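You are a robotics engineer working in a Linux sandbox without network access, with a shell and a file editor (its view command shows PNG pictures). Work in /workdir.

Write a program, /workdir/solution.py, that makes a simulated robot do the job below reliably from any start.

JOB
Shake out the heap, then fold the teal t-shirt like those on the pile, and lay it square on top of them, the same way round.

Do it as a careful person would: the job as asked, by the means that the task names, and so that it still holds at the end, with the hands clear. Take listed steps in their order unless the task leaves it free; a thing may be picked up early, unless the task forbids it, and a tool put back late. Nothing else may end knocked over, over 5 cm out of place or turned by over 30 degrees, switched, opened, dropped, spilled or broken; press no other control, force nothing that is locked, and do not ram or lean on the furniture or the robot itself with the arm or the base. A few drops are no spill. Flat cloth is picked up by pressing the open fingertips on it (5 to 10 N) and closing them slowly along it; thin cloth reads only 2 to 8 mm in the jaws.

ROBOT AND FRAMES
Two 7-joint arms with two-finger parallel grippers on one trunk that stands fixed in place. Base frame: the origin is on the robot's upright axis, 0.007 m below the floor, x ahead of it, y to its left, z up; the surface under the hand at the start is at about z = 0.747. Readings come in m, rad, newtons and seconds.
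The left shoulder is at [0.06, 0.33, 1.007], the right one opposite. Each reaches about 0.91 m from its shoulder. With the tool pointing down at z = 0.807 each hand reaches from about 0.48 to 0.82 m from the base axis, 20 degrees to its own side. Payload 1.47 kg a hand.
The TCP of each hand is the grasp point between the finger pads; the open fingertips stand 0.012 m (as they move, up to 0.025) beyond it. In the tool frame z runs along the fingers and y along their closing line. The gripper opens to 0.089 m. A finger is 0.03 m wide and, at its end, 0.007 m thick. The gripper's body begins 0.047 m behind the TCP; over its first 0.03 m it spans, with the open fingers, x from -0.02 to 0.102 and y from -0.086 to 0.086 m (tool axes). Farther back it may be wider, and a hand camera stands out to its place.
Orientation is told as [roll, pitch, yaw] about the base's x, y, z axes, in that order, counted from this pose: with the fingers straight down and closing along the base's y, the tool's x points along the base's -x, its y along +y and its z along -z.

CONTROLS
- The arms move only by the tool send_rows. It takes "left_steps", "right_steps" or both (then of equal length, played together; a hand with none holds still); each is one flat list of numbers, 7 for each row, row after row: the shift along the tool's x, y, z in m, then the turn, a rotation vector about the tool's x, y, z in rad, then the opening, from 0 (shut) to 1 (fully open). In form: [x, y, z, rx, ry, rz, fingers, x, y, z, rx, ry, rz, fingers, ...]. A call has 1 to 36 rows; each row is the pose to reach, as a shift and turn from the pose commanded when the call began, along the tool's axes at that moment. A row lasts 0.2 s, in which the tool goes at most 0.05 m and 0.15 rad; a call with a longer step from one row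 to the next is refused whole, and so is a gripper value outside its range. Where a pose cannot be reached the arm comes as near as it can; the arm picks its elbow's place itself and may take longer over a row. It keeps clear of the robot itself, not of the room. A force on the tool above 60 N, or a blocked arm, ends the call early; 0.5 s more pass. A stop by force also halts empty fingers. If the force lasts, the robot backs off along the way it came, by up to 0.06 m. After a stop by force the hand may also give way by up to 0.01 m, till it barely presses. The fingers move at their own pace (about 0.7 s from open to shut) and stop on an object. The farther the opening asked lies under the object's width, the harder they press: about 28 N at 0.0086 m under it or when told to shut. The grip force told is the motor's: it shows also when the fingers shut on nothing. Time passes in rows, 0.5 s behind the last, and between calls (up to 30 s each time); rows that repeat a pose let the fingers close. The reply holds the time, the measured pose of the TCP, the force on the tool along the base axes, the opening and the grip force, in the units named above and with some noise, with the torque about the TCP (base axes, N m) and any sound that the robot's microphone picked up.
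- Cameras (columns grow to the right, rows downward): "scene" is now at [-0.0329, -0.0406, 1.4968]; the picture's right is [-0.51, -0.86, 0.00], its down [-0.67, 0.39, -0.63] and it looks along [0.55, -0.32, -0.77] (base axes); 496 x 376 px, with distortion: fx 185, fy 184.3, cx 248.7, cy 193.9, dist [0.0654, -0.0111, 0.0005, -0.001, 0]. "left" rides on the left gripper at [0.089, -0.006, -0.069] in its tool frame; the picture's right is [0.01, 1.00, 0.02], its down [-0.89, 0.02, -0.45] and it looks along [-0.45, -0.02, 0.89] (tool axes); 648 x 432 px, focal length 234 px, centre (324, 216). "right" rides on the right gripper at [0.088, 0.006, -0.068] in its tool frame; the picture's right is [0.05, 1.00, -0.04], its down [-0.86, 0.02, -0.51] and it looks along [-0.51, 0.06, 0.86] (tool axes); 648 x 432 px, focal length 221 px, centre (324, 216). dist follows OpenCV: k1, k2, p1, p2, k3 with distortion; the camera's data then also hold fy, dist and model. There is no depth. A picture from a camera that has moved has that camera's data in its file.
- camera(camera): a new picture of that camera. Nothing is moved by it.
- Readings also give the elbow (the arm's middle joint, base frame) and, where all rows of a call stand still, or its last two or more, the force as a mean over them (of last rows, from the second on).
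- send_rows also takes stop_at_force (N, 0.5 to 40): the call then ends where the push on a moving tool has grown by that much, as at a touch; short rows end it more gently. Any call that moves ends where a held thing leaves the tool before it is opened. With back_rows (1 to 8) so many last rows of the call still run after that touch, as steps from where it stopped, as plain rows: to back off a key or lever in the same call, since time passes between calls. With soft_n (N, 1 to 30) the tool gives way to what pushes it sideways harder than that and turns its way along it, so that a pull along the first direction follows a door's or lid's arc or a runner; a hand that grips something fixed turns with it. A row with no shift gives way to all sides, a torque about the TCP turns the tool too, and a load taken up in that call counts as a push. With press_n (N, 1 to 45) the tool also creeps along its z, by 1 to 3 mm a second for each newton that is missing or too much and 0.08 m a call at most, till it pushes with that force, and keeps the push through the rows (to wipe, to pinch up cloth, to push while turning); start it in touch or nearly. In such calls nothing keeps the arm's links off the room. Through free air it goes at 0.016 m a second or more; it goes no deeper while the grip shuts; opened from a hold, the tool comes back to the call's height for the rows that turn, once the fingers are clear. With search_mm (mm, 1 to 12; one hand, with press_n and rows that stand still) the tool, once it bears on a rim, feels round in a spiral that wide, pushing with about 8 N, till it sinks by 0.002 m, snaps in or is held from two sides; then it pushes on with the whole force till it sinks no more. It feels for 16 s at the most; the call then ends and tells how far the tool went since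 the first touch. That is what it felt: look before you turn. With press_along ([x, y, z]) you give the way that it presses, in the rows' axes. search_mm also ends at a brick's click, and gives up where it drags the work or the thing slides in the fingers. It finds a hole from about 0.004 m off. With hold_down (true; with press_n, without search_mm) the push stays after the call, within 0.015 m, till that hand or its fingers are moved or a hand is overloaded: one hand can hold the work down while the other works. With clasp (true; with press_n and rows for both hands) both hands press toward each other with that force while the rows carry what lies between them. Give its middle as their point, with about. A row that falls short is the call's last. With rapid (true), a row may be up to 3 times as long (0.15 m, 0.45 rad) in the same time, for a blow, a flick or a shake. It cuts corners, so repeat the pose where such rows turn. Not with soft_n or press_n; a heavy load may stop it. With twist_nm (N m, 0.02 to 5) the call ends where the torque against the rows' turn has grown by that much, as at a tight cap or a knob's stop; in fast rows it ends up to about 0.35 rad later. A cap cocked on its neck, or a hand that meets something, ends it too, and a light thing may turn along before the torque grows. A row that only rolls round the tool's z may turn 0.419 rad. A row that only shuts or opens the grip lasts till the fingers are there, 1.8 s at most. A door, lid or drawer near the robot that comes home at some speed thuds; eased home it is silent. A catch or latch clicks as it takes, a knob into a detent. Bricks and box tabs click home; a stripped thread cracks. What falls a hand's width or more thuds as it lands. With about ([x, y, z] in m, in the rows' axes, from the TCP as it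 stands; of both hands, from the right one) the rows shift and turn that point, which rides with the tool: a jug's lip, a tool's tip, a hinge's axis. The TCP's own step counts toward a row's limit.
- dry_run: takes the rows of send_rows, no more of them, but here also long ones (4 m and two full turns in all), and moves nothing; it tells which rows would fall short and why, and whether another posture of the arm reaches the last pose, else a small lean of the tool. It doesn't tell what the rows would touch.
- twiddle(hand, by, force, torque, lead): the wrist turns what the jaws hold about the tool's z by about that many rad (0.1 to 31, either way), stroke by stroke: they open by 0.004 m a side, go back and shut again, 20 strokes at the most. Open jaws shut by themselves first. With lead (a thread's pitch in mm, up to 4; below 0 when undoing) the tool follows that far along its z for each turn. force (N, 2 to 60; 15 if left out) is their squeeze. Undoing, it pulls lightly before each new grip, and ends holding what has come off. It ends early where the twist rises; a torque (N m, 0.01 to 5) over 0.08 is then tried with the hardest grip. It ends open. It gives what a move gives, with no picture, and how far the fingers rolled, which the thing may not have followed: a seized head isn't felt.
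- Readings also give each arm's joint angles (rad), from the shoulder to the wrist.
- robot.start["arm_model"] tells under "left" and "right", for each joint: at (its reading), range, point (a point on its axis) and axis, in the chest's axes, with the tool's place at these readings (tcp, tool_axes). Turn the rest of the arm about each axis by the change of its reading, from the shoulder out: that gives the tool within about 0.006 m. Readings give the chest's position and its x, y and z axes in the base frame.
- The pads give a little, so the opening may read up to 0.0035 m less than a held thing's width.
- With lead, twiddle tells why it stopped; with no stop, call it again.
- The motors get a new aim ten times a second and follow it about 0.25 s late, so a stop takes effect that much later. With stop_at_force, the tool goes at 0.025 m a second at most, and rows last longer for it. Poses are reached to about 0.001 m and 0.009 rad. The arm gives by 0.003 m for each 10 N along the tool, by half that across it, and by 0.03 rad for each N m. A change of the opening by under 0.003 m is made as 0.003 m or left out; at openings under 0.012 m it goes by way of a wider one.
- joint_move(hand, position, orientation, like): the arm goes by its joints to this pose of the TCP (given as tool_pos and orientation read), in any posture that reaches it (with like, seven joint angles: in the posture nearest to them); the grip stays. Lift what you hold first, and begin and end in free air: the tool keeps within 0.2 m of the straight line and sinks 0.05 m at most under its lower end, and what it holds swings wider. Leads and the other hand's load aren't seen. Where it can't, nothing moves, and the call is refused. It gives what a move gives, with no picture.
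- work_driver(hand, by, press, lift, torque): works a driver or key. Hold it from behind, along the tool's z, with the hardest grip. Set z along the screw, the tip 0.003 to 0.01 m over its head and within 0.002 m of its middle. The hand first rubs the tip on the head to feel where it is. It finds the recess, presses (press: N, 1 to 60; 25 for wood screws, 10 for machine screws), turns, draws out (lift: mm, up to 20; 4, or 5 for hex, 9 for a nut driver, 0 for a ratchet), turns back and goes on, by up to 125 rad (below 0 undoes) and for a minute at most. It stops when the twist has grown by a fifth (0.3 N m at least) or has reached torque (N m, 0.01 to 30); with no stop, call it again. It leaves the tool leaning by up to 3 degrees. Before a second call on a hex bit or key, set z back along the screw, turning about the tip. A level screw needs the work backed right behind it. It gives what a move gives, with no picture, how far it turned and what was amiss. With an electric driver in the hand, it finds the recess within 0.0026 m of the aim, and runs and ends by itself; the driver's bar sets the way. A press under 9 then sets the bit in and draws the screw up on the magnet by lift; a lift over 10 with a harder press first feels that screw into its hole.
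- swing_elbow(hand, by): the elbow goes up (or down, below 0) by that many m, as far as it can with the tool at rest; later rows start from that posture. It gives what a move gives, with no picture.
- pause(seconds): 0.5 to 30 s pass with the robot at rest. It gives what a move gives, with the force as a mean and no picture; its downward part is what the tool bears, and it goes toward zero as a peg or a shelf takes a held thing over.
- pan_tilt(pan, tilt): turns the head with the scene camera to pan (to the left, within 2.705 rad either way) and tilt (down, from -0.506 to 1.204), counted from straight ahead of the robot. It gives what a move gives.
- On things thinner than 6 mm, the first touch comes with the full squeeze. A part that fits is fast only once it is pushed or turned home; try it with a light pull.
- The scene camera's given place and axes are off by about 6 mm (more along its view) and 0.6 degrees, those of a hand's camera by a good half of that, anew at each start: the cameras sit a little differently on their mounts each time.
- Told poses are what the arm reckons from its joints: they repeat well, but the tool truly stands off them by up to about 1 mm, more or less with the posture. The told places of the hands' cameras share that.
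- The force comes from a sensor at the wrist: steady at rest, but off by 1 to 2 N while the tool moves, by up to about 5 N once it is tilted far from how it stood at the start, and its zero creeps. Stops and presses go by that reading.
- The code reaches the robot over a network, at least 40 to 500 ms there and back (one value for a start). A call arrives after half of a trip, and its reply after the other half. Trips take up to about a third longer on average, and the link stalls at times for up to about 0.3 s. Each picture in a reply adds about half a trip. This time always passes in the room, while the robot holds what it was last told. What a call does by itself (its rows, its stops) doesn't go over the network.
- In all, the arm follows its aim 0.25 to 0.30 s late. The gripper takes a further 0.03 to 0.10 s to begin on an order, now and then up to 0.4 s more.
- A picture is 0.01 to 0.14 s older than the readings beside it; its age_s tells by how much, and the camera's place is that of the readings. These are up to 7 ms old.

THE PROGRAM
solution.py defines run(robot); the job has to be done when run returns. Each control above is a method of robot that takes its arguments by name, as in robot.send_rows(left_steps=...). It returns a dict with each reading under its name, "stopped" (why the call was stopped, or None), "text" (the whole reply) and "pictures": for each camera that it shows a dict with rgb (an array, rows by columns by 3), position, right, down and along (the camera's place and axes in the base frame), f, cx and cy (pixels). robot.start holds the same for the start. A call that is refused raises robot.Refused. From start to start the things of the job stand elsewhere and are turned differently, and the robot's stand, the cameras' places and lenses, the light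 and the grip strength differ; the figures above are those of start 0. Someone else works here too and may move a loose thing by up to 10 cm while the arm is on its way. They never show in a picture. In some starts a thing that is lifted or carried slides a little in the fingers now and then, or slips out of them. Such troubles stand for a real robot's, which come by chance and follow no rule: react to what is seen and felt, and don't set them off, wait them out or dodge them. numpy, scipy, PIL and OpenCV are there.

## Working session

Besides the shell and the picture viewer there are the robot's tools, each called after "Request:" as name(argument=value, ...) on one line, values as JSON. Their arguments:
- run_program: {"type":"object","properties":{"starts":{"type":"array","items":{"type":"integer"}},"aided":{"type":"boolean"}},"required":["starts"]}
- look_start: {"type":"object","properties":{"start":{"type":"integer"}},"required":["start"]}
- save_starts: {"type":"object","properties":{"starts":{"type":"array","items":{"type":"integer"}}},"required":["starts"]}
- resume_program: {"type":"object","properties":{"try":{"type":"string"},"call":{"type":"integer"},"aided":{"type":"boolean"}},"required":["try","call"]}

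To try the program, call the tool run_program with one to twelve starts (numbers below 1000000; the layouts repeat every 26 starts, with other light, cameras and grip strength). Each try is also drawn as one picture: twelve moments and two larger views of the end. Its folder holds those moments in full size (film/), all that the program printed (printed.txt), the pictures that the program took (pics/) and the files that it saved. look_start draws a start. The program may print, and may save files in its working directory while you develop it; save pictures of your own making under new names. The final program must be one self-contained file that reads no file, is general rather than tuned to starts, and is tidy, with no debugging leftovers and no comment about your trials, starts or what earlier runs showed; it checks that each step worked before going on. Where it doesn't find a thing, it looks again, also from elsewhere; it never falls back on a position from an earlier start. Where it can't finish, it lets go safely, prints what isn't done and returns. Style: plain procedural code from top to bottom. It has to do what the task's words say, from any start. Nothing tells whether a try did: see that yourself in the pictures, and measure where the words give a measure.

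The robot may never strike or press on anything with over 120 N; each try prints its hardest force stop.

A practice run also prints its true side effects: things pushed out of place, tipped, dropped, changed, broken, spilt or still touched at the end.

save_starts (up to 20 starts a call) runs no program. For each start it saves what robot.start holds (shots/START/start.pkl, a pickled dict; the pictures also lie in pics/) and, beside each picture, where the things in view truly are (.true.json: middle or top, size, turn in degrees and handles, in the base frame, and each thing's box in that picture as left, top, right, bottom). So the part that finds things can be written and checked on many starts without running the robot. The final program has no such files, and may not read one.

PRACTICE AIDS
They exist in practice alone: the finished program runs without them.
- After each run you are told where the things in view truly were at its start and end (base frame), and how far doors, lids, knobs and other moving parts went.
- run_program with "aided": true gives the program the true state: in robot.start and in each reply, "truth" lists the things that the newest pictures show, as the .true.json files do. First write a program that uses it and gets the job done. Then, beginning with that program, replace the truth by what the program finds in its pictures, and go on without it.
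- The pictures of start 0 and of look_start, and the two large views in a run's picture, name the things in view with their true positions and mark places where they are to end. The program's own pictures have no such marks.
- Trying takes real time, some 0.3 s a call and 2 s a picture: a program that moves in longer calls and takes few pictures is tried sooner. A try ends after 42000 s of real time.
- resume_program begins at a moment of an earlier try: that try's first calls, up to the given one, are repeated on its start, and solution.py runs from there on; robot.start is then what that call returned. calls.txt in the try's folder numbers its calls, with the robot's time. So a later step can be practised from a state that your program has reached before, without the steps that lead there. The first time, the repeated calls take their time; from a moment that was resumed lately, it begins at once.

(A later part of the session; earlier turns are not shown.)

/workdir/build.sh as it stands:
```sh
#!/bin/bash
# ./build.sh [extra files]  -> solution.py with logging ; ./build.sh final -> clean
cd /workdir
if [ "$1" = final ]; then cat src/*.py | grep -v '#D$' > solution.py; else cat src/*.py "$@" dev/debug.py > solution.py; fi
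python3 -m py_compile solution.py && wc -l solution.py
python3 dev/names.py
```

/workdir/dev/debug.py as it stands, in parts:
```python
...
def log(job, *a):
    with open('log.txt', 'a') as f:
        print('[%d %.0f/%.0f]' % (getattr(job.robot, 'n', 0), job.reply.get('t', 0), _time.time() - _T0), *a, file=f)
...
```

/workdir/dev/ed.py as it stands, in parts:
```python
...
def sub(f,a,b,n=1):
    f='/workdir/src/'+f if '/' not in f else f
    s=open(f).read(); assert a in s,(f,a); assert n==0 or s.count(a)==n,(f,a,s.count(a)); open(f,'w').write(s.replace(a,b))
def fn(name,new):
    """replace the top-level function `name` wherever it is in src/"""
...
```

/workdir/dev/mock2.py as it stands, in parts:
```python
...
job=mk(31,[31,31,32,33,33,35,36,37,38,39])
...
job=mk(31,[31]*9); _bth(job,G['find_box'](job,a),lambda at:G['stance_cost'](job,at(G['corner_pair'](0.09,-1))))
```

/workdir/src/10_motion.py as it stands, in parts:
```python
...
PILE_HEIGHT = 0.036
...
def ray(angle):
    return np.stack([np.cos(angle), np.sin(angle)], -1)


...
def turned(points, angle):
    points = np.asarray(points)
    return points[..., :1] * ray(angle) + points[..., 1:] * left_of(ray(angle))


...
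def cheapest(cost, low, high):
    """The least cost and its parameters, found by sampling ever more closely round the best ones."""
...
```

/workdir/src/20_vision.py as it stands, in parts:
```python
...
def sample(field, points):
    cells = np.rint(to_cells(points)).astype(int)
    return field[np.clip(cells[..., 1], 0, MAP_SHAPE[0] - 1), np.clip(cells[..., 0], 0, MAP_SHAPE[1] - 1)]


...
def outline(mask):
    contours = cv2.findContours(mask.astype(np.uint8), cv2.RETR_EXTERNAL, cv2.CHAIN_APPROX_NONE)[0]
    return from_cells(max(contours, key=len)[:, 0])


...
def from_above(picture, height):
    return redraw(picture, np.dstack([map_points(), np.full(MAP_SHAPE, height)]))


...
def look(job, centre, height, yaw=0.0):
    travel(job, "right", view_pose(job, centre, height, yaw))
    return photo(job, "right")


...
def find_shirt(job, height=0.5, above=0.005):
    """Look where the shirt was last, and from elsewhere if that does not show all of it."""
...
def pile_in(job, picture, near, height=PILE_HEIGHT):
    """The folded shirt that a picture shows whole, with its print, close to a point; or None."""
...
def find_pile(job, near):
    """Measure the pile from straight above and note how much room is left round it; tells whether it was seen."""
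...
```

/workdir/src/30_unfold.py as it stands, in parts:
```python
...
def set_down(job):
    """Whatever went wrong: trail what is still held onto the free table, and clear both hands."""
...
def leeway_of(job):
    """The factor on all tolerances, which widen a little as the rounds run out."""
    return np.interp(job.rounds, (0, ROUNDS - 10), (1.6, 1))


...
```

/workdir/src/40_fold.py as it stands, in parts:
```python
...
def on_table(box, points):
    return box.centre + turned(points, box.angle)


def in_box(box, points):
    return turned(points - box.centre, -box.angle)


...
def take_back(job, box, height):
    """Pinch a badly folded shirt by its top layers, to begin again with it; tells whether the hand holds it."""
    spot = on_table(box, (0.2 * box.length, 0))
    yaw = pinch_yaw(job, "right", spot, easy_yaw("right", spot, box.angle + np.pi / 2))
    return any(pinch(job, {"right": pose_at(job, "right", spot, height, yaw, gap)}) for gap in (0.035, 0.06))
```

```bash
cd /workdir && cat src/40_fold.py src/90_run.py; cat dev/variant.py; cat dev/debug.py
```

```text
# ---------------------------------------------------------------- folding

def turn_over(job, tip, out, crease, zone):
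    """Carry the edge at `tip` over a crease to its mirror image, and draw it on till `zone` is free of cloth."""
    bite, gap = 0.028 + np.clip(0.04 - sample(job.gangway, tip), 0, 0.035), 0.04
    held = tip - bite * out
    beyond = max(mirrored(held, crease)[0], 0.015)
    target = held - 2 * beyond * ray(crease[0])
    turn = 2 * wrap(crease[0] - heading(out))
    yaw = pinch_yaw(job, "right", tip, easy_yaw("right", held, heading(left_of(out)) + turn / 2) - turn / 2)
    route = []
    for phase in np.linspace(0, np.pi, 9)[1:]:
        part = (1 - np.cos(phase)) / 2
        height = 0.004 + 0.012 * part + beyond * (0.4 * np.sin(phase) + 0.9 * min(part, 1 - part))
        route.append(pose_at(job, "right", held + part * (target - held), height, yaw + part * turn, lean=0.2 * part))
    done = (pinch(job, {"right": pose_at(job, "right", held + out * gap / 2, 0.008, yaw, gap)}, (*(-out * gap / 2), 0))
            and glide(job, {"right": route}) and holds(job, "right"))
    view = done and shirt_in(job, photo(job, "right"), 0.008)
    if view:
        left_over = sample(view.mask, zone).mean() * size(zone[0, -1] - zone[0, 0])
        pull = min(1.6 * left_over, job.pile.width - 0.01 - bite - beyond)
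        log(job, "PULL", left_over, pull, "beyond", beyond)  #D
        log_map(job, "pull", view.colours, [view.mask], [target], [zone[:, 0]])  #D
        if pull > 0.005:
            glide(job, {"right": [pose_at(job, "right", target - pull * ray(crease[0]), 0.016, yaw + turn)]}, 0.02)
    let_go(job, ["right"], -0.03 * ray(crease[0]) * done)


def fold_sides(job, shirt, fit):
    """Fold each side onto the back, first near its hem and then by its sleeve; returns the view of the strip."""
    along = ray(fit.angle)
    hem = sample(distance_to(shirt.mask), placed(fit, CUT_HEM)).mean() + CUT_HEM[0, 0]
    for side in (1, -1):
        across = side * left_of(along)
        for station, slant, wider in ((hem + 0.05, 0, 0.002), (0.08, 0.17, -0.005)):
            normal, half = heading(across - slant * along), job.pile.width / 2 + wider
            crease = (normal, placed(fit, (station, side * half)) @ ray(normal))
            zone = placed(fit, [[(station + x, side * y) for y in np.linspace(half, half + 0.06, 60)]
                                for x in np.linspace(-0.04, 0.04, 10)])
            for least in (0.02, 0.032):
                tip, out = tip_of(shirt, lambda edge: edge @ across - np.abs((edge - fit.centre) @ along - station))
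                log(job, "SIDE", side, station, mirrored(tip, crease)[0])  #D
                if mirrored(tip, crease)[0] < least:
                    break
                out = ray(normal + (station > 0) * np.clip(wrap(heading(out) - normal), -0.45, 0.45))
                turn_over(job, tip, out, crease, zone)
                shirt = find_shirt(job, 0.45)
    return shirt


def on_table(box, points):
    return box.centre + turned(points, box.angle)


def in_box(box, points):
    return turned(points - box.centre, -box.angle)


def box_of(shirt, angle):
    """The rectangle of a folded shirt whose collar lies roughly toward `angle`, and the cloth in its frame."""
    edge = outline(shirt.mask)
    angle += wrap(np.radians(cv2.minAreaRect(edge.astype(np.float32))[2]) - angle, np.pi / 2)
    box = squared_up(shirt.mask, angle)
    box.cloth, box.print = in_box(box, points_of(shirt.mask)), in_box(box, points_of(shirt.print))
    return box


def find_box(job, angle):
    return box_of(find_shirt(job, 0.45, 0.014), angle)


def end_of(cloth, end, lanes):
    """How far the cloth, in a box's frame, reaches in each lane toward the collar (1) or away from it (-1)."""
    return np.array([np.max(end * cloth[np.abs(cloth[:, 1] - lane) < 0.004, 0], initial=0) for lane in lanes])


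def collar_grips(box, bite):
    """Two points inside the corners beside the collar, in the box's frame."""
    along, across = box.cloth.T
    sides = np.percentile(across[np.abs(along - box.length / 2 + 0.045) < 0.015], (98, 2))
    edges = end_of(box.cloth, 1, sides + (-0.016, 0.016))
    lanes = sides.mean() + max(np.ptp(sides) / 2 - 0.016, 0.069) * np.array([1, -1])
    return np.column_stack([np.minimum(edges, edges.min() + 0.006) - bite, lanes])


def closeness_cost(job, pair):
    """How hard it is for the hands to work side by side, leaning apart; 1 is about the limit."""
    line = line_of(pair)
    left_back = pair[..., :1, :] + turned([(-0.07, y) for y in (-0.09, -0.03, 0.03, 0.09)], line[..., None])
    cost = awkwardness(job, pair) + excess(0.022 - sample(job.elbowroom, left_back).min(-1), 0.01)
    for index, (hand, leans) in enumerate(zip(HANDS, ((0.3, 0.5, 0.7), (-0.1, 0)))):
        cost += excess(0.03 - spare_on_table(job, hand, pair[..., index, :], line, leans), 0.015)
    return cost


def stance_cost(job, pair):
    """How hard it is to pinch two neighbouring corners."""
    return closeness_cost(job, pair) + excess(np.abs(line_of(pair) + 1.25) - 0.4, 0.45)


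def slid(box, plans, points, part=1.0):
    """Where points of a box get to in a slide, whose plan holds the shift, the turn and the right hand's place."""
    return box.centre + part * plans[..., None, :2] + turned(points, box.angle + part * plans[..., 2:3])


def sliding_hands(box, plans, part):
    return slid(box, plans, plans[..., None, 3:] * [[-1], [1]] * (1 + min(0.08 * part, 0.02)), part)


def plan_slide(job, box, effort, hands):
    """The cost and plan of the best slide; one hand alone can shift the box, but not turn it."""
    half = np.array([box.length, box.width]) / 2
    rim = np.array([spot for x in (-1, -0.5, 0, 0.5) for spot in ((x, 1), (1, -x), (-x, -1), (-1, x))]) * half
    inner = np.abs(half - (0.028, 0.019))

    def cost(plans):
        left_to_do = effort(lambda points: slid(box, plans, points))
        total = np.minimum(left_to_do, 6) + 2.5 * np.log1p(left_to_do) + size(plans[:, :2])
        for part, margin in ((0.3, 0.005), (0.7, 0.005), (1, 0.045)):
            total += excess(margin - sample(job.gangway, slid(box, plans, rim, part)).min(1), 0.012)
            total += excess(-0.005 - sample(job.room, slid(box, plans, rim, part)).min(1), 0.025)
        if hands == 1:
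            return total + 1
        strain = np.max([closeness_cost(job, sliding_hands(box, plans, part)) for part in (0, 0.3, 0.7, 1)], axis=0)
        fingers = np.abs(plans[:, 3:]) + 0.025 * np.abs(left_of(ray(heading(plans[:, 3:]))))
        total += excess(fingers - inner, 0.004).sum(1) - 2 * size(plans[:, 3:]) / half[0]
        return total + strain + excess(strain - 0.9, 0.25) + 0.2 * np.abs(plans[:, 2])

    limits = np.array([0.25, 0.3, *(hands - 1) * np.array([1.9, *inner])])
    return cheapest(cost, -limits, limits)


def sliding_poses(job, box, plan, part):
    pair = sliding_hands(box, plan, part)
    if plan[3:].any():
        return both_at(job, pair, 0.01, 0.05)
    return {"right": pose_at(job, "right", pair[1], 0.01, easy_yaw("right", box.centre, box.angle + np.pi / 2), 0.085)}


def bring_to_hand(job, box, effort):
    """Slide a folded shirt under the fingertips till it lies well for the next step; returns its box."""
    for slides in range(5):
        plan = min((plan_slide(job, box, effort, hands) for hands in (1, 2)), key=lambda slide: slide[0])[1]
        now, then = (effort(lambda points: slid(box, plan, points, part)) for part in (0, 1))
        log(job, "AIM", now, then, box.centre, box.angle, box.length, box.width, plan, np.array([awkwardness(job, sliding_hands(box, plan, part)) for part in (0, 0.5, 1)]))  #D
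        if now < 1.2 * then + 1 + 0.5 * slides:
            break
        rows = int(max((size(plan[:2]) + abs(plan[2]) * size(plan[3:])) / 0.02, abs(plan[2]) / 0.09)) + 2
        poses = [sliding_poses(job, box, plan, part) for part in np.linspace(0, 1, rows)]
        pressed = come_down(job, poses[0]) and play(job, {hand: [poses[0][hand]] * 7 for hand in poses[0]}, press_n=4)
        if pressed:
            glide(job, {hand: [where(job, hand) + both[hand] - poses[0][hand] for both in poses] for hand in poses[0]},
                  press_n=4)
        turn = pressed * (job.yaw["right"] - poses[0]["right"][3])
        glide(job, {hand: [lifted_clear(job, hand)] for hand in poses[0]})
        park(job, "left")
        job.shirt_at = box.centre + pressed * plan[:2]
        box = find_box(job, box.angle + turn)
    return box


def pat(job, box, spots, height):
    """Press a folded shirt flat at spots in its frame."""
    yaw = easy_yaw("right", box.centre, box.angle + np.pi / 2)
    poses = [pose_at(job, "right", spot, height, pinch_yaw(job, "right", spot, yaw), 0.03)
             for spot in on_table(box, spots)]
    if come_down(job, {"right": poses[0]}):
        glide(job, {"right": [changed(pose, (0, 0, rise)) for pose in poses for rise in (0.05, 0.05, 0, 0, 0.05)][3:]})


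def is_neat(job, box, length):
    """Whether a folded shirt is square, of the wanted size, and has nothing sticking out."""
    sticking_out = (np.abs(box.cloth) - (box.length / 2, box.width / 2)).max()
    flaws = (abs(box.length - length) / (0.08 * length), abs(box.width - job.pile.width - 0.004) / 0.021,
             sticking_out / 0.012, (1 - area(box.mask) / (box.length * box.width)) / 0.13)
    log(job, "NEAT?", np.array(flaws), box.length, box.width)  #D
    return max(flaws) < leeway_of(job)


def print_is_in_place(job, printed):
    """Whether the print's points, in a packet's frame, lie where the pile has them."""
    log(job, "PRINT?", len(printed) and printed.mean(0) - in_box(job.pile, job.pile.print_at))  #D
    return len(printed) and all(np.abs(printed.mean(0) - in_box(job.pile, job.pile.print_at)) < (0.04, 0.022))


def corner_pair(station, order):
    """Points near both sides of a folded shirt; with order 1 the left hand's is on its left, seen toward the collar."""
    return np.array([(station, 0.07), (station, -0.07)])[::order]


def corners_are_up(job, box, grips):
    """Whether each hand's camera sees bare table where its corner lay."""
    for hand, (station, lane) in zip(HANDS, grips):
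        patch = np.dstack(np.meshgrid(station + np.linspace(-0.014, 0.012, 12), lane * np.linspace(0.6, 1.2, 12)))
        colours, seen = redraw(photo(job, hand), np.insert(on_table(box, patch), 2, job.table + 0.004, axis=-1))
        log(job, "UP?", hand, (teal(colours) & seen).mean(), seen.mean())  #D
        if (teal(colours) & seen).mean() > 0.25:
            return False
    return True


def brush_off(job, out):
    """Let go with both hands, and stroke the pinched edge flat toward `out`."""
    stroke = ((0.008, 0, 0.016), (0.015, 0, 0.03), *((way, 0, 0.03) for way in np.linspace(0.015, 0.065, 5)),
              *((0.07, rise, 0.03) for rise in (0.01, 0.035, 0.07)))
    play(job, {hand: [within_reach(hand, changed(where(job, hand), (*(way * out), rise), gap))
                      for way, rise, gap in stroke] for hand in HANDS})
    park(job, "left")


def take_corners(job, box, order, bite, roll):
    """Pinch and raise the corners beside the collar, farther in after each miss; returns the box, grips and bite."""
    for bite in bite + np.array([0, 0.008, 0.016]):
        out, gap = ray(box.angle), bite + 0.015
        grips = collar_grips(box, bite)[::order]
        taken = on_table(box, grips)
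        pinch(job, both_at(job, taken + out * gap / 2, 0.005, gap, -roll * order), -np.append(out, roll) * gap / 2)
        if holds(job, *HANDS, least=0.0012):
            if carry(job, [(taken - 0.07 * out, 0.07)]) and corners_are_up(job, box, grips):
                return box, grips, bite
            carry(job, [(taken, 0.012)])
        let_go(job, HANDS, 0.035 * out)
        park(job, "left")
        box = find_box(job, box.angle)
    return None, None, None


def halving_effort(job, at, order, pull):
    """How hard it is to take the collar's end of a strip, draw the strip on by `pull` and fold it in half."""
    taken, pulled, crease, landed = (at(corner_pair(station, order))
                                     for station in (0.18, 0.18 + pull, pull, pull - 0.185))
    tight = (excess(0.04 - sample(job.room, crease), 0.015) + excess(0.05 - sample(job.gangway, pulled), 0.02)
             + excess(0.22 - size(from_shoulder("right", pulled)), 0.025)).sum(-1)
    return (stance_cost(job, taken) + excess(size(from_shoulder("left", pulled[..., 0, :])) - 0.83, 0.02)
            + awkwardness(job, landed) + tight + 3 * pull)


def arch(start, end, first, last):
    """Stations on the bow in which a fold is carried from one pair to another, between two angles of it."""
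    radius = size(end - start).mean() / 2
    return [(start + (end - start) * (1 - np.cos(phase)) / 2, 0.013 + 0.92 * radius * np.sin(phase))
            for phase in np.linspace(first, last, 5)]


def halve(job, strip):
    """Fold the collar's end onto the hem with both hands; returns the packet's box, or None.

    The strip is first drawn along if the arms need that, and the hem is looked at from the top of the fold.
    """
    ways = [(order, pull) for order in (1, -1) for pull in (0, 0.03, 0.06, 0.09, 0.12)]
    strip = bring_to_hand(job, strip, lambda at: np.min([halving_effort(job, at, *way) for way in ways], axis=0))
    order, pull = min(ways, key=lambda way: halving_effort(job, lambda points: on_table(strip, points), *way))
    if not is_neat(job, strip, 2 * job.pile.length):
        take_back(job, strip, 0.008)
        return None
    strip, grips, bite = take_corners(job, strip, order, 0.029, 0.07)
    if not strip:
        return None
    out, lanes = ray(strip.angle), np.linspace(-0.06, 0.06, 9)
    hem = np.median(end_of(strip.cloth, -1, lanes))
    middle = (bite + 0.013 - hem, np.median(strip.cloth[strip.cloth[:, 0] < 0.06 - hem, 1]))
    start, end = (on_table(strip, pair) + pull * out for pair in (grips, middle + (grips - grips.mean(0)) * (-1, 1)))
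    draw = [(start + 0.01 * out, 0.06)] if pull else []
    raised = carry(job, draw + arch(start, end, 0.9, 1.6), step=0.035) and holds(job, *HANDS)
    view = raised and shirt_in(job, photo(job, "right"), 0.01)
    if not view:
        return None
    drawn = hem - np.median(end_of(in_box(strip, points_of(view.mask)), -1, lanes))
    log(job, "HALVE", order, pull, drawn, start.ravel(), end.ravel())  #D
    log_map(job, "halve", view.colours, [view.mask, strip.mask], end)  #D
    start, end = np.array([start, end]) + np.clip(drawn - pull, -0.08, 0.05) * out
    if not (carry(job, arch(start, end, 2.0, np.pi), step=0.035) and holds(job, *HANDS)):
        return None
    brush_off(job, -out)
    job.shirt_at = end.mean(0) + 0.08 * out
    return find_box(job, heading(-out))


def hangs_together(job, hang):
    """Whether no layer has dropped out of the packet that hangs between the hands."""
    hanging = hanging_view(job)
    sag = HANG_ORIGIN[1] - outline(hanging.mask)[:, 1].min() - hang if hanging else 0
    log(job, "TOGETHER?", sag, hanging and area(hanging.mask), hanging and area(hanging.print))  #D
    hanging and log_map(job, "packet", hanging.colours, [hanging.mask], [HANG_ORIGIN, HANG_ORIGIN - (0, hang)])  #D
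    return holds(job, *HANDS) and sag < 0.07


def stack(job, packet):
    """Lift the packet by the corners beside its collar and trail it onto the pile; tells whether it got there."""
    order = 1 if abs(wrap(job.pile.angle - 0.4)) < 1.52 else -1
    packet = bring_to_hand(job, packet, lambda at: stance_cost(job, at(corner_pair(0.09, order))))
    if not (is_neat(job, packet, job.pile.length + 0.003) and print_is_in_place(job, packet.print)):
        take_back(job, packet, 0.008)
        return False
    packet, grips, _ = take_corners(job, packet, order, 0.04, 0.15)
    if not packet:
        return False
    out, hang = ray(packet.angle), packet.length / 2 + grips[:, 0].mean()
    taken = on_table(packet, grips)

    def over_pile(back, height):
        return on_table(job.pile, grips + (0.004 - back, 0)), PILE_HEIGHT + height

    lifted, shown = (taken - 0.7 * hang * out, hang + 0.15), (pair_at(SHOW_AT, -np.pi / 2, span_of(taken)), SHOW_HEIGHT)
    up = [(taken - 0.3 * hang * out, 0.7 * hang), *turning_way(lifted, shown)]
    down = [*turning_way(shown, over_pile(hang + 0.04, hang + 0.07)),
            *(over_pile(back * hang, rise * hang) for back, rise in ((1.03, 1.03), (0.6, 0.72), (0.2, 0.35))),
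            over_pile(0, 0.014)]
    if not (carry(job, up) and hangs_together(job, hang) and carry(job, down, step=0.03) and holds(job, *HANDS)):
        return False
    brush_off(job, ray(job.pile.angle))
    return True


def turning_way(start, end):
    """Stations from one to another that keep the hands equally far apart."""
    way = np.linspace(*([*pair.mean(0), line_of(pair), height] for pair, height in (start, end)), 6)
    return [(pair_at(np.array(middle), line, span_of(start[0])), height) for *middle, line, height in way]


def lies_on_pile(job):
    """Whether the pile is as square as before, and shows the new shirt's print in the old place."""
    before = job.pile
    after = pile_in(job, look(job, before.centre, 0.45), before.centre, 1.6 * PILE_HEIGHT)
    if not after:
        return False
    overhang = np.abs(in_box(before, outline(after.mask))) - (before.length / 2, before.width / 2)
    log(job, "ONPILE?", overhang.max(0), turned(after.print_at - before.print_at, -before.angle))  #D
    return overhang.max() < 0.027 and print_is_in_place(job, in_box(before, after.print_at[None]))


def take_back(job, box, height):
    """Pinch a badly folded shirt by its top layers, to begin again with it; tells whether the hand holds it."""
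    spot = on_table(box, (0.2 * box.length, 0))
    yaw = pinch_yaw(job, "right", spot, easy_yaw("right", spot, box.angle + np.pi / 2))
    return any(pinch(job, {"right": pose_at(job, "right", spot, height, yaw, gap)}) for gap in (0.035, 0.06))


def run(robot):
    job = SimpleNamespace(robot=robot, reply=robot.start, table=NOMINAL_TABLE, rounds=ROUNDS,
                          random=np.random.default_rng(0), lens_shift=dict.fromkeys(HANDS, np.zeros(3)),
                          yaw=dict.fromkeys(HANDS, 0.0), gap=dict.fromkeys(HANDS, FULL_GAP))
    job.mount = camera_mount(job, "right")
    try:
        for hand in HANDS:
            unwind(job, hand, rest_pose(hand))
        job.reply = robot.pan_tilt(pan=float(heading(SHOW_AT)), tilt=0.65)
        survey(job)
        laid = None
        while True:
            shirt, fit = shake_out(job, laid)
            packet = halve(job, box_of(fold_sides(job, shirt, fit), fit.angle))
            if packet and stack(job, packet):
                pat(job, job.pile, [(x, y) for x in (0.065, 0, -0.065) for y in (-0.055, 0, 0.055)], PILE_HEIGHT + 0.016)
                if lies_on_pile(job):
                    break
                if job.rounds < 6 or not take_back(job, job.pile, PILE_HEIGHT + 0.025):
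                    raise Unfinished("the t-shirt does not lie square on the pile")
            laid = set_down(job)
    except (Unfinished, robot.Refused) as trouble:
        print("Not done:", trouble)
    set_down(job)
import os as _os
ROUNDS = 13
_S = int((_os.getcwd().split('start') + ['1'])[1])
LEAST = (0.39, 0.43)[_S % 3 == 0]
BITE = (0.038, 0.038)[_S % 2]
def leeway_of(job):
    return 1.0 if job.rounds > 3 else 1.4
_halve = halve
def halve(job, strip):
    job.rounds -= 3
    if _S % 2:
        log(job, "BEFOREPAT", strip.width)
        pat(job, strip, [(x, y) for y in (-0.07, 0.07) for x in (0.02, 0.085, 0.15)], 0.004)
        strip = find_box(job, strip.angle)
    return _halve(job, strip)
_stack = stack
def stack(job, packet):
    ok = _stack(job, packet)
    if ok:
        lies_on_pile(job)
    return ok

import time as _time, pickle as _pickle, traceback as _tb
_T0 = _time.time()
_N = [0]
np.set_printoptions(precision=3, suppress=True, linewidth=200)
def log(job, *a):
    with open('log.txt', 'a') as f:
        print('[%d %.0f/%.0f]' % (getattr(job.robot, 'n', 0), job.reply.get('t', 0), _time.time() - _T0), *a, file=f)
def log_move(job, paths, options):
    r = job.reply
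    s = ' '.join('%s %s F%s g%.1f:%.0f' % (h[0], where(job, h)[:6], r[h + '_ft_force'], 1000 * r[h + '_finger_gap'], r[h + '_grasp_force']) for h in paths)
    extra = [l for l in r['text'].split('\n') if not l.startswith(('t:', 'left_', 'right_', 'chest', 'head', 'stops so far', 'left joints', 'right joints'))]
    log(job, ' mv', s, options or '', ('!! %s %s' % (r['stopped'], extra)) if r['stopped'] or extra else '')
def log_photo(job, hand, picture):
    _N[0] += 1
    T = [t for t in getattr(job.robot, 'truth', None) or [] if 't-shirt' in t['name']]
    st = {k: v for k, v in vars(job).items() if k not in ('robot', 'reply', 'room', 'gangway', 'elbowroom')}
    import gzip
    _pickle.dump(dict(hand=hand, picture=picture, truth=T, job=st, call=job.robot.n, reply={k: v for k, v in job.reply.items() if k != 'pictures'}), gzip.open('ph%03d.pkl' % _N[0], 'wb', 1))
    t = [t for t in T if t['name'] == 'teal t-shirt']
    log(job, 'photo', _N[0], hand, {k: t[0].get(k) for k in ('own_corners', 'neck', 'lies_open', 'top_z')} if t else '')
def log_map(job, name, colours, masks=(), points=(), lines=()):
    im = colours.clip(0, 255).astype('u1').copy()
    cols = [(255, 255, 0), (255, 0, 255), (0, 255, 0), (255, 128, 0), (255, 255, 255)]
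    for m, c in zip(masks, cols):
        cv2.drawContours(im, cv2.findContours(m.astype('u1'), cv2.RETR_LIST, cv2.CHAIN_APPROX_NONE)[0], -1, c, 1)
    for l in lines:
        cv2.polylines(im, [np.rint(to_cells(l)).astype('i4')], False, (255, 255, 255), 1)
    for k, p in enumerate(points):
        cv2.circle(im, tuple(int(v) for v in np.rint(to_cells(p[:2]))), 3, [(255, 0, 0), (0, 0, 255), (0, 255, 0), (255, 0, 255)][k % 4], -1)
    im = im.transpose(1, 0, 2)[::-1, ::-1, ::-1]
    _N.append(0)
    cv2.imwrite('m%03d_%02d_%s.jpg' % (_N[0], len(_N), name), im, [cv2.IMWRITE_JPEG_QUALITY, 92])
class _Wrap:
    def __init__(s, r, n=0):
        s.r = r; s.n = n; s.start = r.start; s.Refused = r.Refused; s.truth = r.start.get('truth')
    def __getattr__(s, k):
        def f(**kw):
            out = getattr(s.r, k)(**kw)
            s.n += 1
            if k == 'camera': s.truth = out.get('truth')
            return out
        return f
_run = run
def run(robot):
    try:
        _run(_Wrap(robot))
    except Exception:
        open('log.txt', 'a').write(_tb.format_exc())
        print(_tb.format_exc()[-60:])
```

```bash
cd /workdir && cat dev/t_collar2.py; cat dev/ed.py; ls dev; cat dev/mock.py | head -80
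```

```text
from t_collar import *
def collar_score(colours, box):
    light = np.log(colours[..., 1] + 5)
    seam = np.clip(cv2.GaussianBlur(light, (0, 0), 2) - cv2.GaussianBlur(light, (0, 0), 0.6), -CL, CL)
    def arcs(p):
        return on_table(box, p[:, None, :2] + turned(p[:, None, 2:4] * ((1, 0) - ray(np.linspace(-1.2, 1.2, 40))), p[:, 4:]))
    def cost(p):
        return -sample(seam, arcs(p)).mean(1)
    c,p=cheapest(cost, (0.015, -0.025, 0.04, 0.036, -0.25), (0.08, 0.025, 0.065, 0.062, 0.25))
    return -c/CL,p,arcs(p[None])[0]
def collar_score2(colours, box):
    light = cv2.GaussianBlur(np.log(colours[..., 1] + 5), (0, 0), 0.6)
    def arcs(p,wider=0):
        bow = ray(np.linspace(-1.2, 1.2, 40))
        return on_table(box, p[:, None, :2] + turned(p[:, None, 2:4] * ((1, 0) - bow) - wider*bow, p[:, 4:]))
    def cost(p):
        a,b,c=(sample(light, arcs(p,w)) for w in (-.005,0,.005))
        return -np.clip((np.minimum(a,c)-b)/CL,-1,1).mean(1)
    c,p=cheapest(cost, (0.015, -0.025, 0.04, 0.036, -0.25), (0.08, 0.025, 0.065, 0.062, 0.25))
    return -c,p,arcs(p[None])[0]
CL=0.03
R=[]
def add(s,colours,box):
    sc,p,arc=collar_score2(colours,box)
    im=draw(SimpleNamespace(colours=colours*1.3,centre=box.centre),[],[],65,1.6)
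    c=(to_cells(box.centre)*1.6).astype(int)
    for q in arc[::5]:
        v=(to_cells(q)+.5)*1.6-c+104; cv2.circle(im,(int(207-v[1]),int(207-v[0])),1,(255,0,0),-1)
    R.append((sc,s+' %.2f %.2f'%(sc,collar_score(colours,box)[0]),im))
for s,job,p0,p,T in cases():
    add(s,from_above(p,job.table+.058)[0],job.pile)
for d in sorted(glob.glob('runs/03[0-9]_start*')):
    if not os.path.exists(d+'/log.txt'): continue
    L=open(d+'/log.txt').read().split('\n')
    for i in [i for i,l in enumerate(L) if '] HALVE' in l]:
        ks=[int(l.split(' photo ')[1].split()[0]) for l in L[i:] if ' photo ' in l]
        if not ks: continue
        job,p,T=ph(d[5:],ks[0]); sh=shirt_in(job,p,0.014)
        if not sh.print.any(): continue
        b=box_of(sh,heading(np.array(T['neck'][:2])-points_of(sh.print).mean(0)))
        add('p'+d.split('start')[1],sh.colours,b)
R.sort(key=lambda r:r[0])
montage([r[2] for r in R],9,'view/a.png',[r[1] for r in R])
import re
def sub(f,a,b,n=1):
    f='/workdir/src/'+f if '/' not in f else f
    s=open(f).read(); assert a in s,(f,a); assert n==0 or s.count(a)==n,(f,a,s.count(a)); open(f,'w').write(s.replace(a,b))
def fn(name,new):
    """replace the top-level function `name` wherever it is in src/"""
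    import glob
    for f in sorted(glob.glob('/workdir/src/*.py')):
        s=open(f).read()
        m=re.search(r'^def %s\(.*?(?=^\S|\Z)'%name,s+'',re.S|re.M)
        if m:
            old=m.group(0); tail=old[len(old.rstrip('\n')):]
            open(f,'w').write(s.replace(old,new.strip('\n')+tail if new.strip() else '')); return
    raise KeyError(name)
a.py
data.py
debug.py
e1.py
e2.py
e3.py
e4.py
e5.py
e6.py
ed.py
edit1.py
edit2.py
edit3.py
edit4.py
edit5.py
edit6.py
edit7.py
edit8.py
edit9.py
ends.py
fin.py
key.sh
lg.sh
lib0.py
mock.py
mock2.py
names.py
pinches.py
raw.py
rawm.py
res.py
seq.py
show.py
sides.py
story.py
t_clear.py
t_col.py
t_collar.py
t_collar2.py
t_edge.py
t_edge2.py
t_end.py
t_fit.py
t_flap.py
t_flow.py
t_force.py
t_gap.py
t_hang.py
t_hang2.py
t_hem.py
t_land.py
t_lay.py
t_lean.py
t_map.py
t_moved.py
t_on.py
t_open.py
t_open2.py
t_pat.py
t_pile.py
t_pk.py
t_pl.py
t_plan.py
t_rec.py
t_slide.py
t_survey.py
t_thick.py
t_tr.py
t_up.py
util.py
variant.py
x.py
x_arms.py
x_arms2.py
x_direct.py
x_final.py
xx.py
# smoke test: a kinematic robot that shows recorded pictures
import sys, os, glob, gzip, pickle, numpy as np
from scipy.spatial.transform import Rotation as R
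os.makedirs('/tmp/mock',exist_ok=True); os.chdir('/tmp/mock'); os.system('rm -f /tmp/mock/*')
G={}; exec(open('/workdir/solution.py').read(),G)
d='/workdir/runs/'+sys.argv[1]
P=[pickle.load(gzip.open(f)) for f in sorted(glob.glob(d+'/ph*.pkl'))]
class Bot:
    class Refused(Exception): pass
    def __init__(s):
        s.st=pickle.load(open('/workdir/shots/1/start.pkl','rb')); s.start=dict(s.st); s.k=0
    def r(s,stop=None): return dict(s.st,stopped=stop,text='')
    def send_rows(s,**kw):
        for h in ('left','right'):
            if h+'_steps' not in kw: continue
            rows=np.reshape(kw[h+'_steps'],(-1,7)); assert len(rows)<=36
            m=3 if kw.get('rapid') else 1; full=np.vstack([np.zeros(7),rows]); rot=R.from_rotvec(full[:,3:6])
            if np.linalg.norm(np.diff(full[:,:3],axis=0),axis=1).max()>0.05*m or (rot[:-1].inv()*rot[1:]).magnitude().max()>0.15*m: raise ValueError('long step')
            F=np.diag([-1.,1,-1]); M=R.from_euler('xyz',s.st[h+'_orientation']).as_matrix()@F
            p=s.st[h+'_tool_pos']+M@rows[-1,:3]; p[2]=max(p[2],P[-1]['job']['table']+0.024); s.st[h+'_tool_pos']=p
            s.st[h+'_orientation']=R.from_matrix(M@rot[-1].as_matrix()@F).as_euler('xyz'); s.st[h+'_finger_gap']=max(0.003,rows[-1,6]*0.089)
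        return s.r('touch' if kw.get('stop_at_force')==4 else None)
    def joint_move(s,hand,position,orientation,like=None):
        s.st[hand+'_tool_pos']=np.array(position); s.st[hand+'_orientation']=orientation; return s.r()
    def pan_tilt(s,**k): return s.r()
    def pause(s,**k): return s.r()
    def camera(s,camera):
        if camera=='scene': return dict(pictures={camera:[p for p in P if p['hand']=='scene'][-1]['picture']})
        if s.st[camera+'_finger_gap']>0.08:
            s.k+=1
        Q=[p for p in P if p['hand']=='right' and p['reply']['right_finger_gap']>0.08]
        return dict(pictures={camera:Q[min(s.k,len(Q))-1]['picture']})
G['run'](Bot())
```

```bash
cd /workdir && cat > dev/edit10.py <<'EOF'
from ed import *
fn('lies_on_pile','''
def shows_collar(colours, box):
    """Whether the collar's dark seam runs as an unbroken bow through the middle of a folded shirt's end."""
    light = cv2.GaussianBlur(np.log(colours[..., 1] + 5), (0, 0), 0.6)
    bow = ray(np.linspace(-1.2, 1.2, 40))

    def cost(plans):
        seam = plans[:, None, 2:4] * ((1, 0) - bow)
        inside, on, outside = (sample(light, on_table(box, plans[:, None, :2] + turned(seam - step * bow, plans[:, 4:])))
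                               for step in (-0.005, 0, 0.005))
        return np.clip((on - np.minimum(inside, outside)) / 0.03, -1, 1).mean(1)

    log(None, "COLLAR?", cheapest(cost, (0.015, -0.02, 0.04, 0.036, -0.25), (0.08, 0.02, 0.065, 0.062, 0.25)))  #D
    return cheapest(cost, (0.015, -0.02, 0.04, 0.036, -0.25), (0.08, 0.02, 0.065, 0.062, 0.25))[0] < -0.7


def lies_on_pile(job):
    """Whether the pile is as square as before, and shows the new shirt's print and collar in the old places."""
    before, picture = job.pile, look(job, job.pile.centre, 0.45)
    after = pile_in(job, picture, before.centre, 1.6 * PILE_HEIGHT)
    if not after:
        return False
    overhang = np.abs(in_box(before, outline(after.mask))) - (before.length / 2, before.width / 2)
    offset = np.abs(turned(after.print_at - before.print_at, -before.angle))
    log(job, "ONPILE?", overhang.max(0), turned(after.print_at - before.print_at, -before.angle))  #D
    return (shows_collar(from_above(picture, job.table + 1.6 * PILE_HEIGHT)[0], before)
            and max(overhang.max() / 0.02, *(offset / (0.025, 0.018))) < leeway_of(job))
''')
sub('/workdir/dev/debug.py',"""print('[%d %.0f/%.0f]' % (getattr(job.robot, 'n', 0), job.reply.get('t', 0), _time.time() - _T0), *a, file=f)""","""print('[%d %.0f/%.0f]' % (getattr(job.robot, 'n', 0) if job else 0, job.reply.get('t', 0) if job else 0, _time.time() - _T0), *a, file=f)""")
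EOF
cd dev && python3 edit10.py; cd ..; grep -h "ONPILE" runs/03[0-3]_start*/log.txt /dev/null | wc -l; for d in runs/03[1-3]_start*; do grep "ONPILE" $d/log.txt | sed "s|^|$d |"; done
```

```text
27
runs/032_start157 [156 498/4911] ONPILE? [0.    0.028] [ 0.01  -0.014]
runs/032_start158 [159 487/4785] ONPILE? [0.013 0.021] [-0.032 -0.01 ]
runs/032_start161 [160 478/4381] ONPILE? [0.011 0.012] [-0.016  0.001]
runs/032_start162 [169 502/4939] ONPILE? [0.004 0.011] [-0.01  -0.002]
runs/032_start163 [179 565/5247] ONPILE? [-0.001  0.022] [0.003 0.001]
runs/032_start165 [138 408/3894] ONPILE? [0.005 0.011] [-0.006 -0.   ]
runs/032_start166 [173 520/5001] ONPILE? [0.013 0.013] [-0.022 -0.012]
runs/033_start182 [155 455/3860] ONPILE? [0.007 0.01 ] [-0.006  0.   ]
runs/033_start182 [161 480/4057] ONPILE? [0.009 0.01 ] [-0.008 -0.   ]
runs/033_start183 [163 451/4185] ONPILE? [0.007 0.001] [0.005 0.006]
runs/033_start183 [168 472/4364] ONPILE? [0.007 0.001] [0.003 0.005]
runs/033_start185 [191 588/5639] ONPILE? [0.03  0.029] [-0.003  0.026]
runs/033_start185 [196 613/5748] ONPILE? [0.03  0.028] [-0.004  0.025]
runs/033_start187 [161 447/4211] ONPILE? [0.014 0.012] [ 0.008 -0.003]
runs/033_start187 [166 472/4389] ONPILE? [0.013 0.01 ] [ 0.007 -0.004]
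runs/033_start188 [153 408/3551] ONPILE? [0.012 0.019] [ 0.009 -0.008]
runs/033_start188 [158 434/3751] ONPILE? [0.01  0.019] [ 0.007 -0.01 ]
runs/033_start191 [171 515/4888] ONPILE? [0.029 0.01 ] [0.034 0.002]
runs/033_start191 [176 538/5070] ONPILE? [0.026 0.01 ] [0.033 0.002]
runs/033_start192 [172 532/4675] ONPILE? [0.014 0.01 ] [0.022 0.007]
runs/033_start192 [178 560/4848] ONPILE? [0.014 0.01 ] [0.02  0.008]
runs/033_start193 [203 658/5669] ONPILE? [0.01  0.012] [-0.016  0.001]
runs/033_start193 [208 685/5769] ONPILE? [0.011 0.012] [-0.019  0.001]
```

```bash
cd /workdir && cat dev/t_collar.py dev/util.py dev/ends.py dev/story.py; cat dev/mock2.py
```

```text
from t_fit import *
def cases():
  for d in sorted(glob.glob('runs/0*_start*')):
    if int(d[5:8])<int(os.environ.get('FROM',28)) or not os.path.exists(d+'/log.txt'): continue
    k=0;ks=[];pk=[];tog=False
    for l in open(d+'/log.txt'):
        if ' photo ' in l: k=int(l.split(' photo ')[1].split()[0])
        if 'ONPILE?' in l: ks.append(k)
        if 'TOGETHER' in l: tog=True
        if '] PILE' in l and k<9: pk.append(k)
    if not tog or not pk: continue
    ks=[k for k in ks if k+1 not in ks] or [k]
    for k in ks:
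        job,p,T=ph(d[5:],k)
        if T and size(np.array(T['centre'][:2])-job.pile.centre)>.06: continue
        yield d.split('start')[1],job,ph(d[5:],pk[-1])[1],p,T
def crop(p,box,z):
    P=on_table(box,np.dstack(np.meshgrid(np.arange(.13,-.13,-.001),np.arange(.12,-.12,-.001),indexing='ij')))
    return redraw(p,np.insert(P,2,z,axis=-1))[0]
if __name__=='__main__':
  ims=[];L=[];D=[]
  for s,job,p0,p,T in cases():
    a,b=crop(p0,job.pile,job.table+.036),crop(p,job.pile,job.table+.058)
    D.append((s,a,b,T))
    ims+=[(b*110/np.median(b[...,1])).clip(0,255).astype('u1')];L+=[s]
  for k in (0,5,10): ims.append(D[k][1].clip(0,255).astype('u1'));L.append('pile')
  pickle.dump(D,open('view/finals.pkl','wb'))
  montage(ims,8,'view/a.png',L)
import numpy as np, cv2, pickle, json, glob
def proj(p,P):
    d=np.asarray(P,float)-p['position']
    z=d@p['along']; x=d@p['right']/z; y=d@p['down']/z
    if 'dist' in p:
        k1,k2,p1,p2,k3=p['dist'][:5]; r2=x*x+y*y; g=1+k1*r2+k2*r2*r2+k3*r2**3
        x,y=x*g+2*p1*x*y+p2*(r2+2*x*x), y*g+p1*(r2+2*y*y)+2*p2*x*y
    return np.stack([p['cx']+p['f']*x,p['cy']+p.get('fy',p['f'])*y],-1),z
def ortho(p,z,x0=0.15,x1=0.95,y0=-0.9,y1=0.4,res=0.002):
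    X,Y=np.meshgrid(np.arange(x1,x0,-res),np.arange(y1,y0,-res),indexing='ij')
    uv,d=proj(p,np.stack([X,Y,X*0+z],-1)); uv[d<0]=-1
    return cv2.remap(p['rgb'],uv[...,0].astype('f4'),uv[...,1].astype('f4'),cv2.INTER_LINEAR)
def loadpic(f):
    p=json.load(open(f.replace('.png','.json')))
    p={k:(np.array(v) if isinstance(v,list) else v) for k,v in p.items()}
    p['rgb']=cv2.imread(f)[...,::-1].copy(); return p
def montage(ims,n,f=None,labels=None):
    h=max(i.shape[0] for i in ims); w=max(i.shape[1] for i in ims)
    m=np.zeros((h*((len(ims)+n-1)//n),w*n,3),'u1')
    for k,i in enumerate(ims):
        if i.ndim==2: i=np.dstack([i]*3)
        m[k//n*h:k//n*h+i.shape[0],k%n*w:k%n*w+i.shape[1]]=i
        if labels: cv2.putText(m,str(labels[k]),(k%n*w+4,k//n*h+16),0,0.5,(255,255,0),1)
    if f: cv2.imwrite(f,m[...,::-1])
    return m
import gzip,re,os,sys,time
from types import SimpleNamespace
def src():
    return ''.join(l for f in sorted(glob.glob('/workdir/src/*.py')) for l in open(f) if not l.rstrip().endswith('#D'))
def ph(d,k=-1):
    f=sorted(glob.glob(f'/workdir/runs/{d}/ph*.pkl'))[k] if k<0 else f'/workdir/runs/{d}/ph{k:03d}.pkl'
    P=pickle.load(gzip.open(f)); job=SimpleNamespace(**P['job']); job.reply=P['reply']
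    if hasattr(job,'pile'):
        free=job.free&~job.pile.mask
        job.room=(cv2.distanceTransform(free.astype('u1'),2,5)-cv2.distanceTransform((~free).astype('u1'),2,5))*.002
        job.elbowroom=(cv2.distanceTransform((~(job.top&~job.free)).astype('u1'),2,5)-cv2.distanceTransform(((job.top&~job.free)).astype('u1'),2,5))*.002
        ob=job.top&~free; job.gangway=(cv2.distanceTransform((~ob).astype('u1'),2,5)-cv2.distanceTransform(ob.astype('u1'),2,5))*.002
    T=[t for t in P['truth'] if t['name']=='teal t-shirt']
    return job,P['picture'],(T[0] if T else None)
np.set_printoptions(precision=3,suppress=True,linewidth=200)
# ends.py run... : pile frame view of the final picture with the pile's outline and truth marks (collar up)
from t_fit import *
N=int(os.environ.get('N',400)); H=0.17
def view(p,c,a,z):
    g=np.linspace(H,-H,N); X,Y=np.meshgrid(g,g,indexing='ij')
    P=c+turned(np.dstack([X,Y]),a)
    return np.ascontiguousarray(redraw(p,np.dstack([P,X*0+z]))[0].clip(0,255).astype('u1'))
def px(q,c,a): return np.rint((H-turned(np.array(q)[...,:2]-c,-a))[...,::-1]/(2*H)*N).astype('i4')
ims=[];L=[]
for d in sys.argv[1:]:
    ks=[];k=0
    for l in open(f'runs/{d}/log.txt'):
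        if ' photo ' in l: k=int(l.split(' photo ')[1].split()[0])
        if 'NEAT?' in l: ks=[k]
    for kk in ([5] if os.environ.get('PILE') else [])+ks+[k]:
        job,p,T=ph(d,kk); job=ph(d)[0]; c,a,z=job.pile.centre,job.pile.angle,0.06 if kk>5 else .036
        if [kk]==ks and kk!=k:
            b=box_of(shirt_in(job,p,0.014),heading(np.array(T['neck'])-T['centre'])); c,a,z=b.centre,b.angle,0.018
        im=view(p,c,a,job.table+z)
        cv2.polylines(im,[px(outline(job.pile.mask),job.pile.centre,job.pile.angle)],True,(255,255,0),1)
        if T and kk>5:
            for q in T['corners']: cv2.circle(im,tuple(map(int,px(q,c,a))),3,(255,0,0),1)
            cv2.circle(im,tuple(map(int,px(T['neck'],c,a))),3,(255,255,255),1)
        ims.append(im);L.append(d.split('start')[1]+' #%d'%kk)
montage(ims,int(os.environ.get('C',4)),'view/a.png',L)
# story.py prefix : one line of decisions per run, with photo numbers
import sys,glob,re
for d in sorted(glob.glob('/workdir/runs/%s*'%sys.argv[1])):
    out=[];k=0;flaw=''
    for l in open(d+'/log.txt'):
        m=re.match(r'\[(\d+) (\d+)/\d+\] +(\S+) ?(.*)',l)
        if not m: continue
        w,r=m.group(3),m.group(4); f=[float(x) for x in re.findall(r'-?\d+\.?\d*(?:e-?\d+)?',r)]
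        if w=='photo': k=int(f[0])
        elif w=='OPEN?':
            out.append('open%d(%s%s)'%(k,','.join('%.1f'%x for x in f[:-2]),' P' if f[-1]>=.0004 else ''))
        elif w=='SINGLE': out.append('%s%d'%({'any':'s','tip':'s','top':'T','end':'e','flank':'f'}.get(r.split()[0],r.split()[0]),k))
        elif w=='ENDS': out.append('ENDS%d'%k)
        elif w=='PAIR': out.append('-'.join(re.findall(r"'(\w+)'",r))+str(k))
        elif w=='LAY': out.append('lay'+('F' if 'gain 0.1' in r else '+' if 'way 1' in r else '-'))
        elif w=='UNREACHABLE': out.append('UNREACH')
        elif w=='PULL': out.append('t')
        elif w=='AIM': out.append('aim%.0f%s'%(f[0],'' if f[10] else 'r'))
        elif w=='NEAT?': out.append('NEAT%d(%s)'%(k,','.join('%.1f'%x for x in f[:-2])))
        elif w=='HALVE': out.append('HALVE%d(%.2f>%.3f)'%(k,f[1],f[2]))
        elif w=='TOGETHER?': out.append('tog%d(%s)'%(k,'%.0f'%(1e4*f[0]) if f else 'none'))
        elif w=='ONPILE?': out.append('ON%d(%s)'%(k,','.join('%.0f'%(1000*x) for x in f)))
        elif w in('RESULT','TAKEBACK'): out.append(w+r[0])
        elif w=='UP?' and f[0]>.25: out.append('notup')
        elif w=='PILE' and out: out.append('PILE')
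        elif w=='mv' and '!!' in r and 'stop_at_force' not in r: out.append('!!%s'%m.group(1))
        elif w=='mv' and "press_n': 7" in r and re.search(r'g0\.[0-8]:',r): out.append('miss')
    print(d[-2:],' '.join(out))
# smoke test of single steps on recorded pictures
import sys; sys.argv=['x','029_start109']
src_=open('/workdir/dev/mock.py').read().replace("G['run'](Bot())","")
exec(src_)
from types import SimpleNamespace
class B2(Bot):
    seq=[]
    def camera(s,camera):
        k=s.seq.pop(0); assert P[k-1]['hand']==camera,(k,camera); return dict(pictures={camera:P[k-1]['picture']})
sys.path.insert(0,'/workdir/dev'); from util import ph
def mk(k,seq):
    b=B2(); b.seq=list(seq); job=ph(sys.argv[1],k)[0]; job.robot=G['_Wrap'](b); job.reply=b.r(); job.yaw=dict(left=0,right=0); job.lens_shift=dict(left=np.zeros(3),right=np.zeros(3)); return job
_bth=G['bring_to_hand']; G['bring_to_hand']=lambda job,box,effort:(effort(lambda p:G['on_table'](box,p)),box)[1]
G['unhidden']=lambda p,pose:p['clear']
job=mk(31,[31,31,32,33,33,35,36,37,38,39])
T=ph(sys.argv[1],31)[2]; a=G['heading'](np.array(T['neck'])-T['centre'])
pk=G['halve'](job,G['find_box'](job,a)); print(G['stack'](job,pk)); print(G['take_back'](job,job.pile,0.06)); G['set_down'](job)
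job=mk(31,[31]*9); _bth(job,G['find_box'](job,a),lambda at:G['stance_cost'](job,at(G['corner_pair'](0.09,-1))))
```

```bash
cd /workdir && cat > dev/edit11.py <<'EOF'
from ed import *
sub('40_fold.py',"""            and max(overhang.max() / 0.02, *(offset / (0.025, 0.018))) < leeway_of(job))""","""            and overhang.max() < 0.022 and all(offset < (0.026, 0.018)))""")
EOF
cd dev && python3 edit11.py; cd ..
cat > dev/variant.py <<'EOF'
import os as _os
ROUNDS = 14
_S = int((_os.getcwd().split('start') + ['1'])[1])
def leeway_of(job):
    return 1.0 if job.rounds > 3 else 1.4
_halve = halve
def halve(job, strip):
    job.rounds -= 3
    return _halve(job, strip)
_lies_on_pile = lies_on_pile
def lies_on_pile(job):
    ok = _lies_on_pile(job)
    log(job, "RESULT", ok)
    if _S % 3 == 0 and ok:
        return True
    held = take_back(job, job.pile, PILE_HEIGHT + 0.025)
    log(job, "TAKEBACK", held)
    set_down(job)
    find_shirt(job)
    find_pile(job, job.pile.centre)
    return True
EOF
./build.sh dev/variant.py && time python3 dev/mock.py 033_start182; grep -v " mv " /tmp/mock/log.txt | cut -c1-150 | tail -30; time python3 dev/mock2.py;  grep -v " mv " /tmp/mock/log.txt | cut -c1-150 | tail -12
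```

```text
1564 solution.py
Not done: the t-shirt is not to be seen on the table
[120 0/10] ROPE 0.4066774173390189 [1.905]
[120 0/10] SINGLE end [ 0.674 -0.218] 0.0020000000949949026
[129 0/10] photo 23 right 
[129 0/10] MOVED? [0.002 0.001]
[129 0/11] CREASED 0.0084343234548615 []
[129 0/11] ROPE 0.41131765862345376 [1.492]
[129 0/11] PAIR 'ends' [ 0.643 -0.205  0.291 -0.418]
[135 0/11] photo 24 scene 
[135 0/12] HANG span 0.5278347294599064 open 0.26410340672581883 error 0.035968755412574493 print 0.002904 []
[135 0/12] LAY 1.3837519232493675e-13 [ 0.518 -0.39 ] -1.5707975031247496 way -1 gain -0.02 depth 0.20599999999999985 span 0.5158347294599064 [0.  0. 
[141 0/12] photo 25 right 
[141 0/12] MOVED? [0.002 0.002]
[141 0/12] ROPE 0.18660272117087048 0.2152040611006278 [ 2.534 43.577]
[141 0/12] SINGLE tip [ 0.506 -0.284] 0.0020000000949949026
[150 0/12] photo 26 right 
[150 0/12] MOVED? [0.002 0.001]
[150 0/12] ROPE 0.21834073742550714 [0.093]
[150 0/12] SINGLE end [ 0.434 -0.106] 0.001212232960209239
[159 0/12] photo 27 right 
[159 0/12] MOVED? [0.001 0.001]
[159 0/12] ROPE 0.20760510475848962 [0.472]
[159 0/12] SINGLE flank [ 0.358 -0.172] 0.0020000000949949026
[168 0/12] photo 28 right 
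[168 0/13] MOVED? [-0.009  0.002]
[171 0/13] photo 29 right 
[171 0/13] MOVED? [-0.011  0.002]
[174 0/13] photo 30 right 
[174 0/13] MOVED? [-0.011  0.002]
[177 0/13] photo 31 right 
[177 0/13] MOVED? [-0.011  0.002]
[3 0/0] photo 1 right 
[3 0/0] MOVED? [-0.    -0.002]
[3 0/0] NEAT? [0.395 0.522 0.372 1.087] 0.41289925141490763 0.192670256249071
real	0m13.878s
user	0m13.237s
sys	0m0.583s
Traceback (most recent call last):
  File "/workdir/dev/mock2.py", line 17, in <module>
    pk=G['halve'](job,G['find_box'](job,a)); print(G['stack'](job,pk)); print(G['take_back'](job,job.pile,0.06)); G['set_down'](job)
  File "<string>", line 1502, in halve
  File "<string>", line 1370, in halve
  File "<string>", line 1333, in take_corners
  File "<string>", line 1309, in corners_are_up
  File "<string>", line 387, in photo
  File "<string>", line 1553, in f
  File "/workdir/dev/mock2.py", line 9, in camera
    k=s.seq.pop(0); assert P[k-1]['hand']==camera,(k,camera); return dict(pictures={camera:P[k-1]['picture']})
                           ^^^^^^^^^^^^^^^^^^^^^^
AssertionError: (31, 'left')

real	0m1.046s
user	0m1.094s
sys	0m0.138s
```

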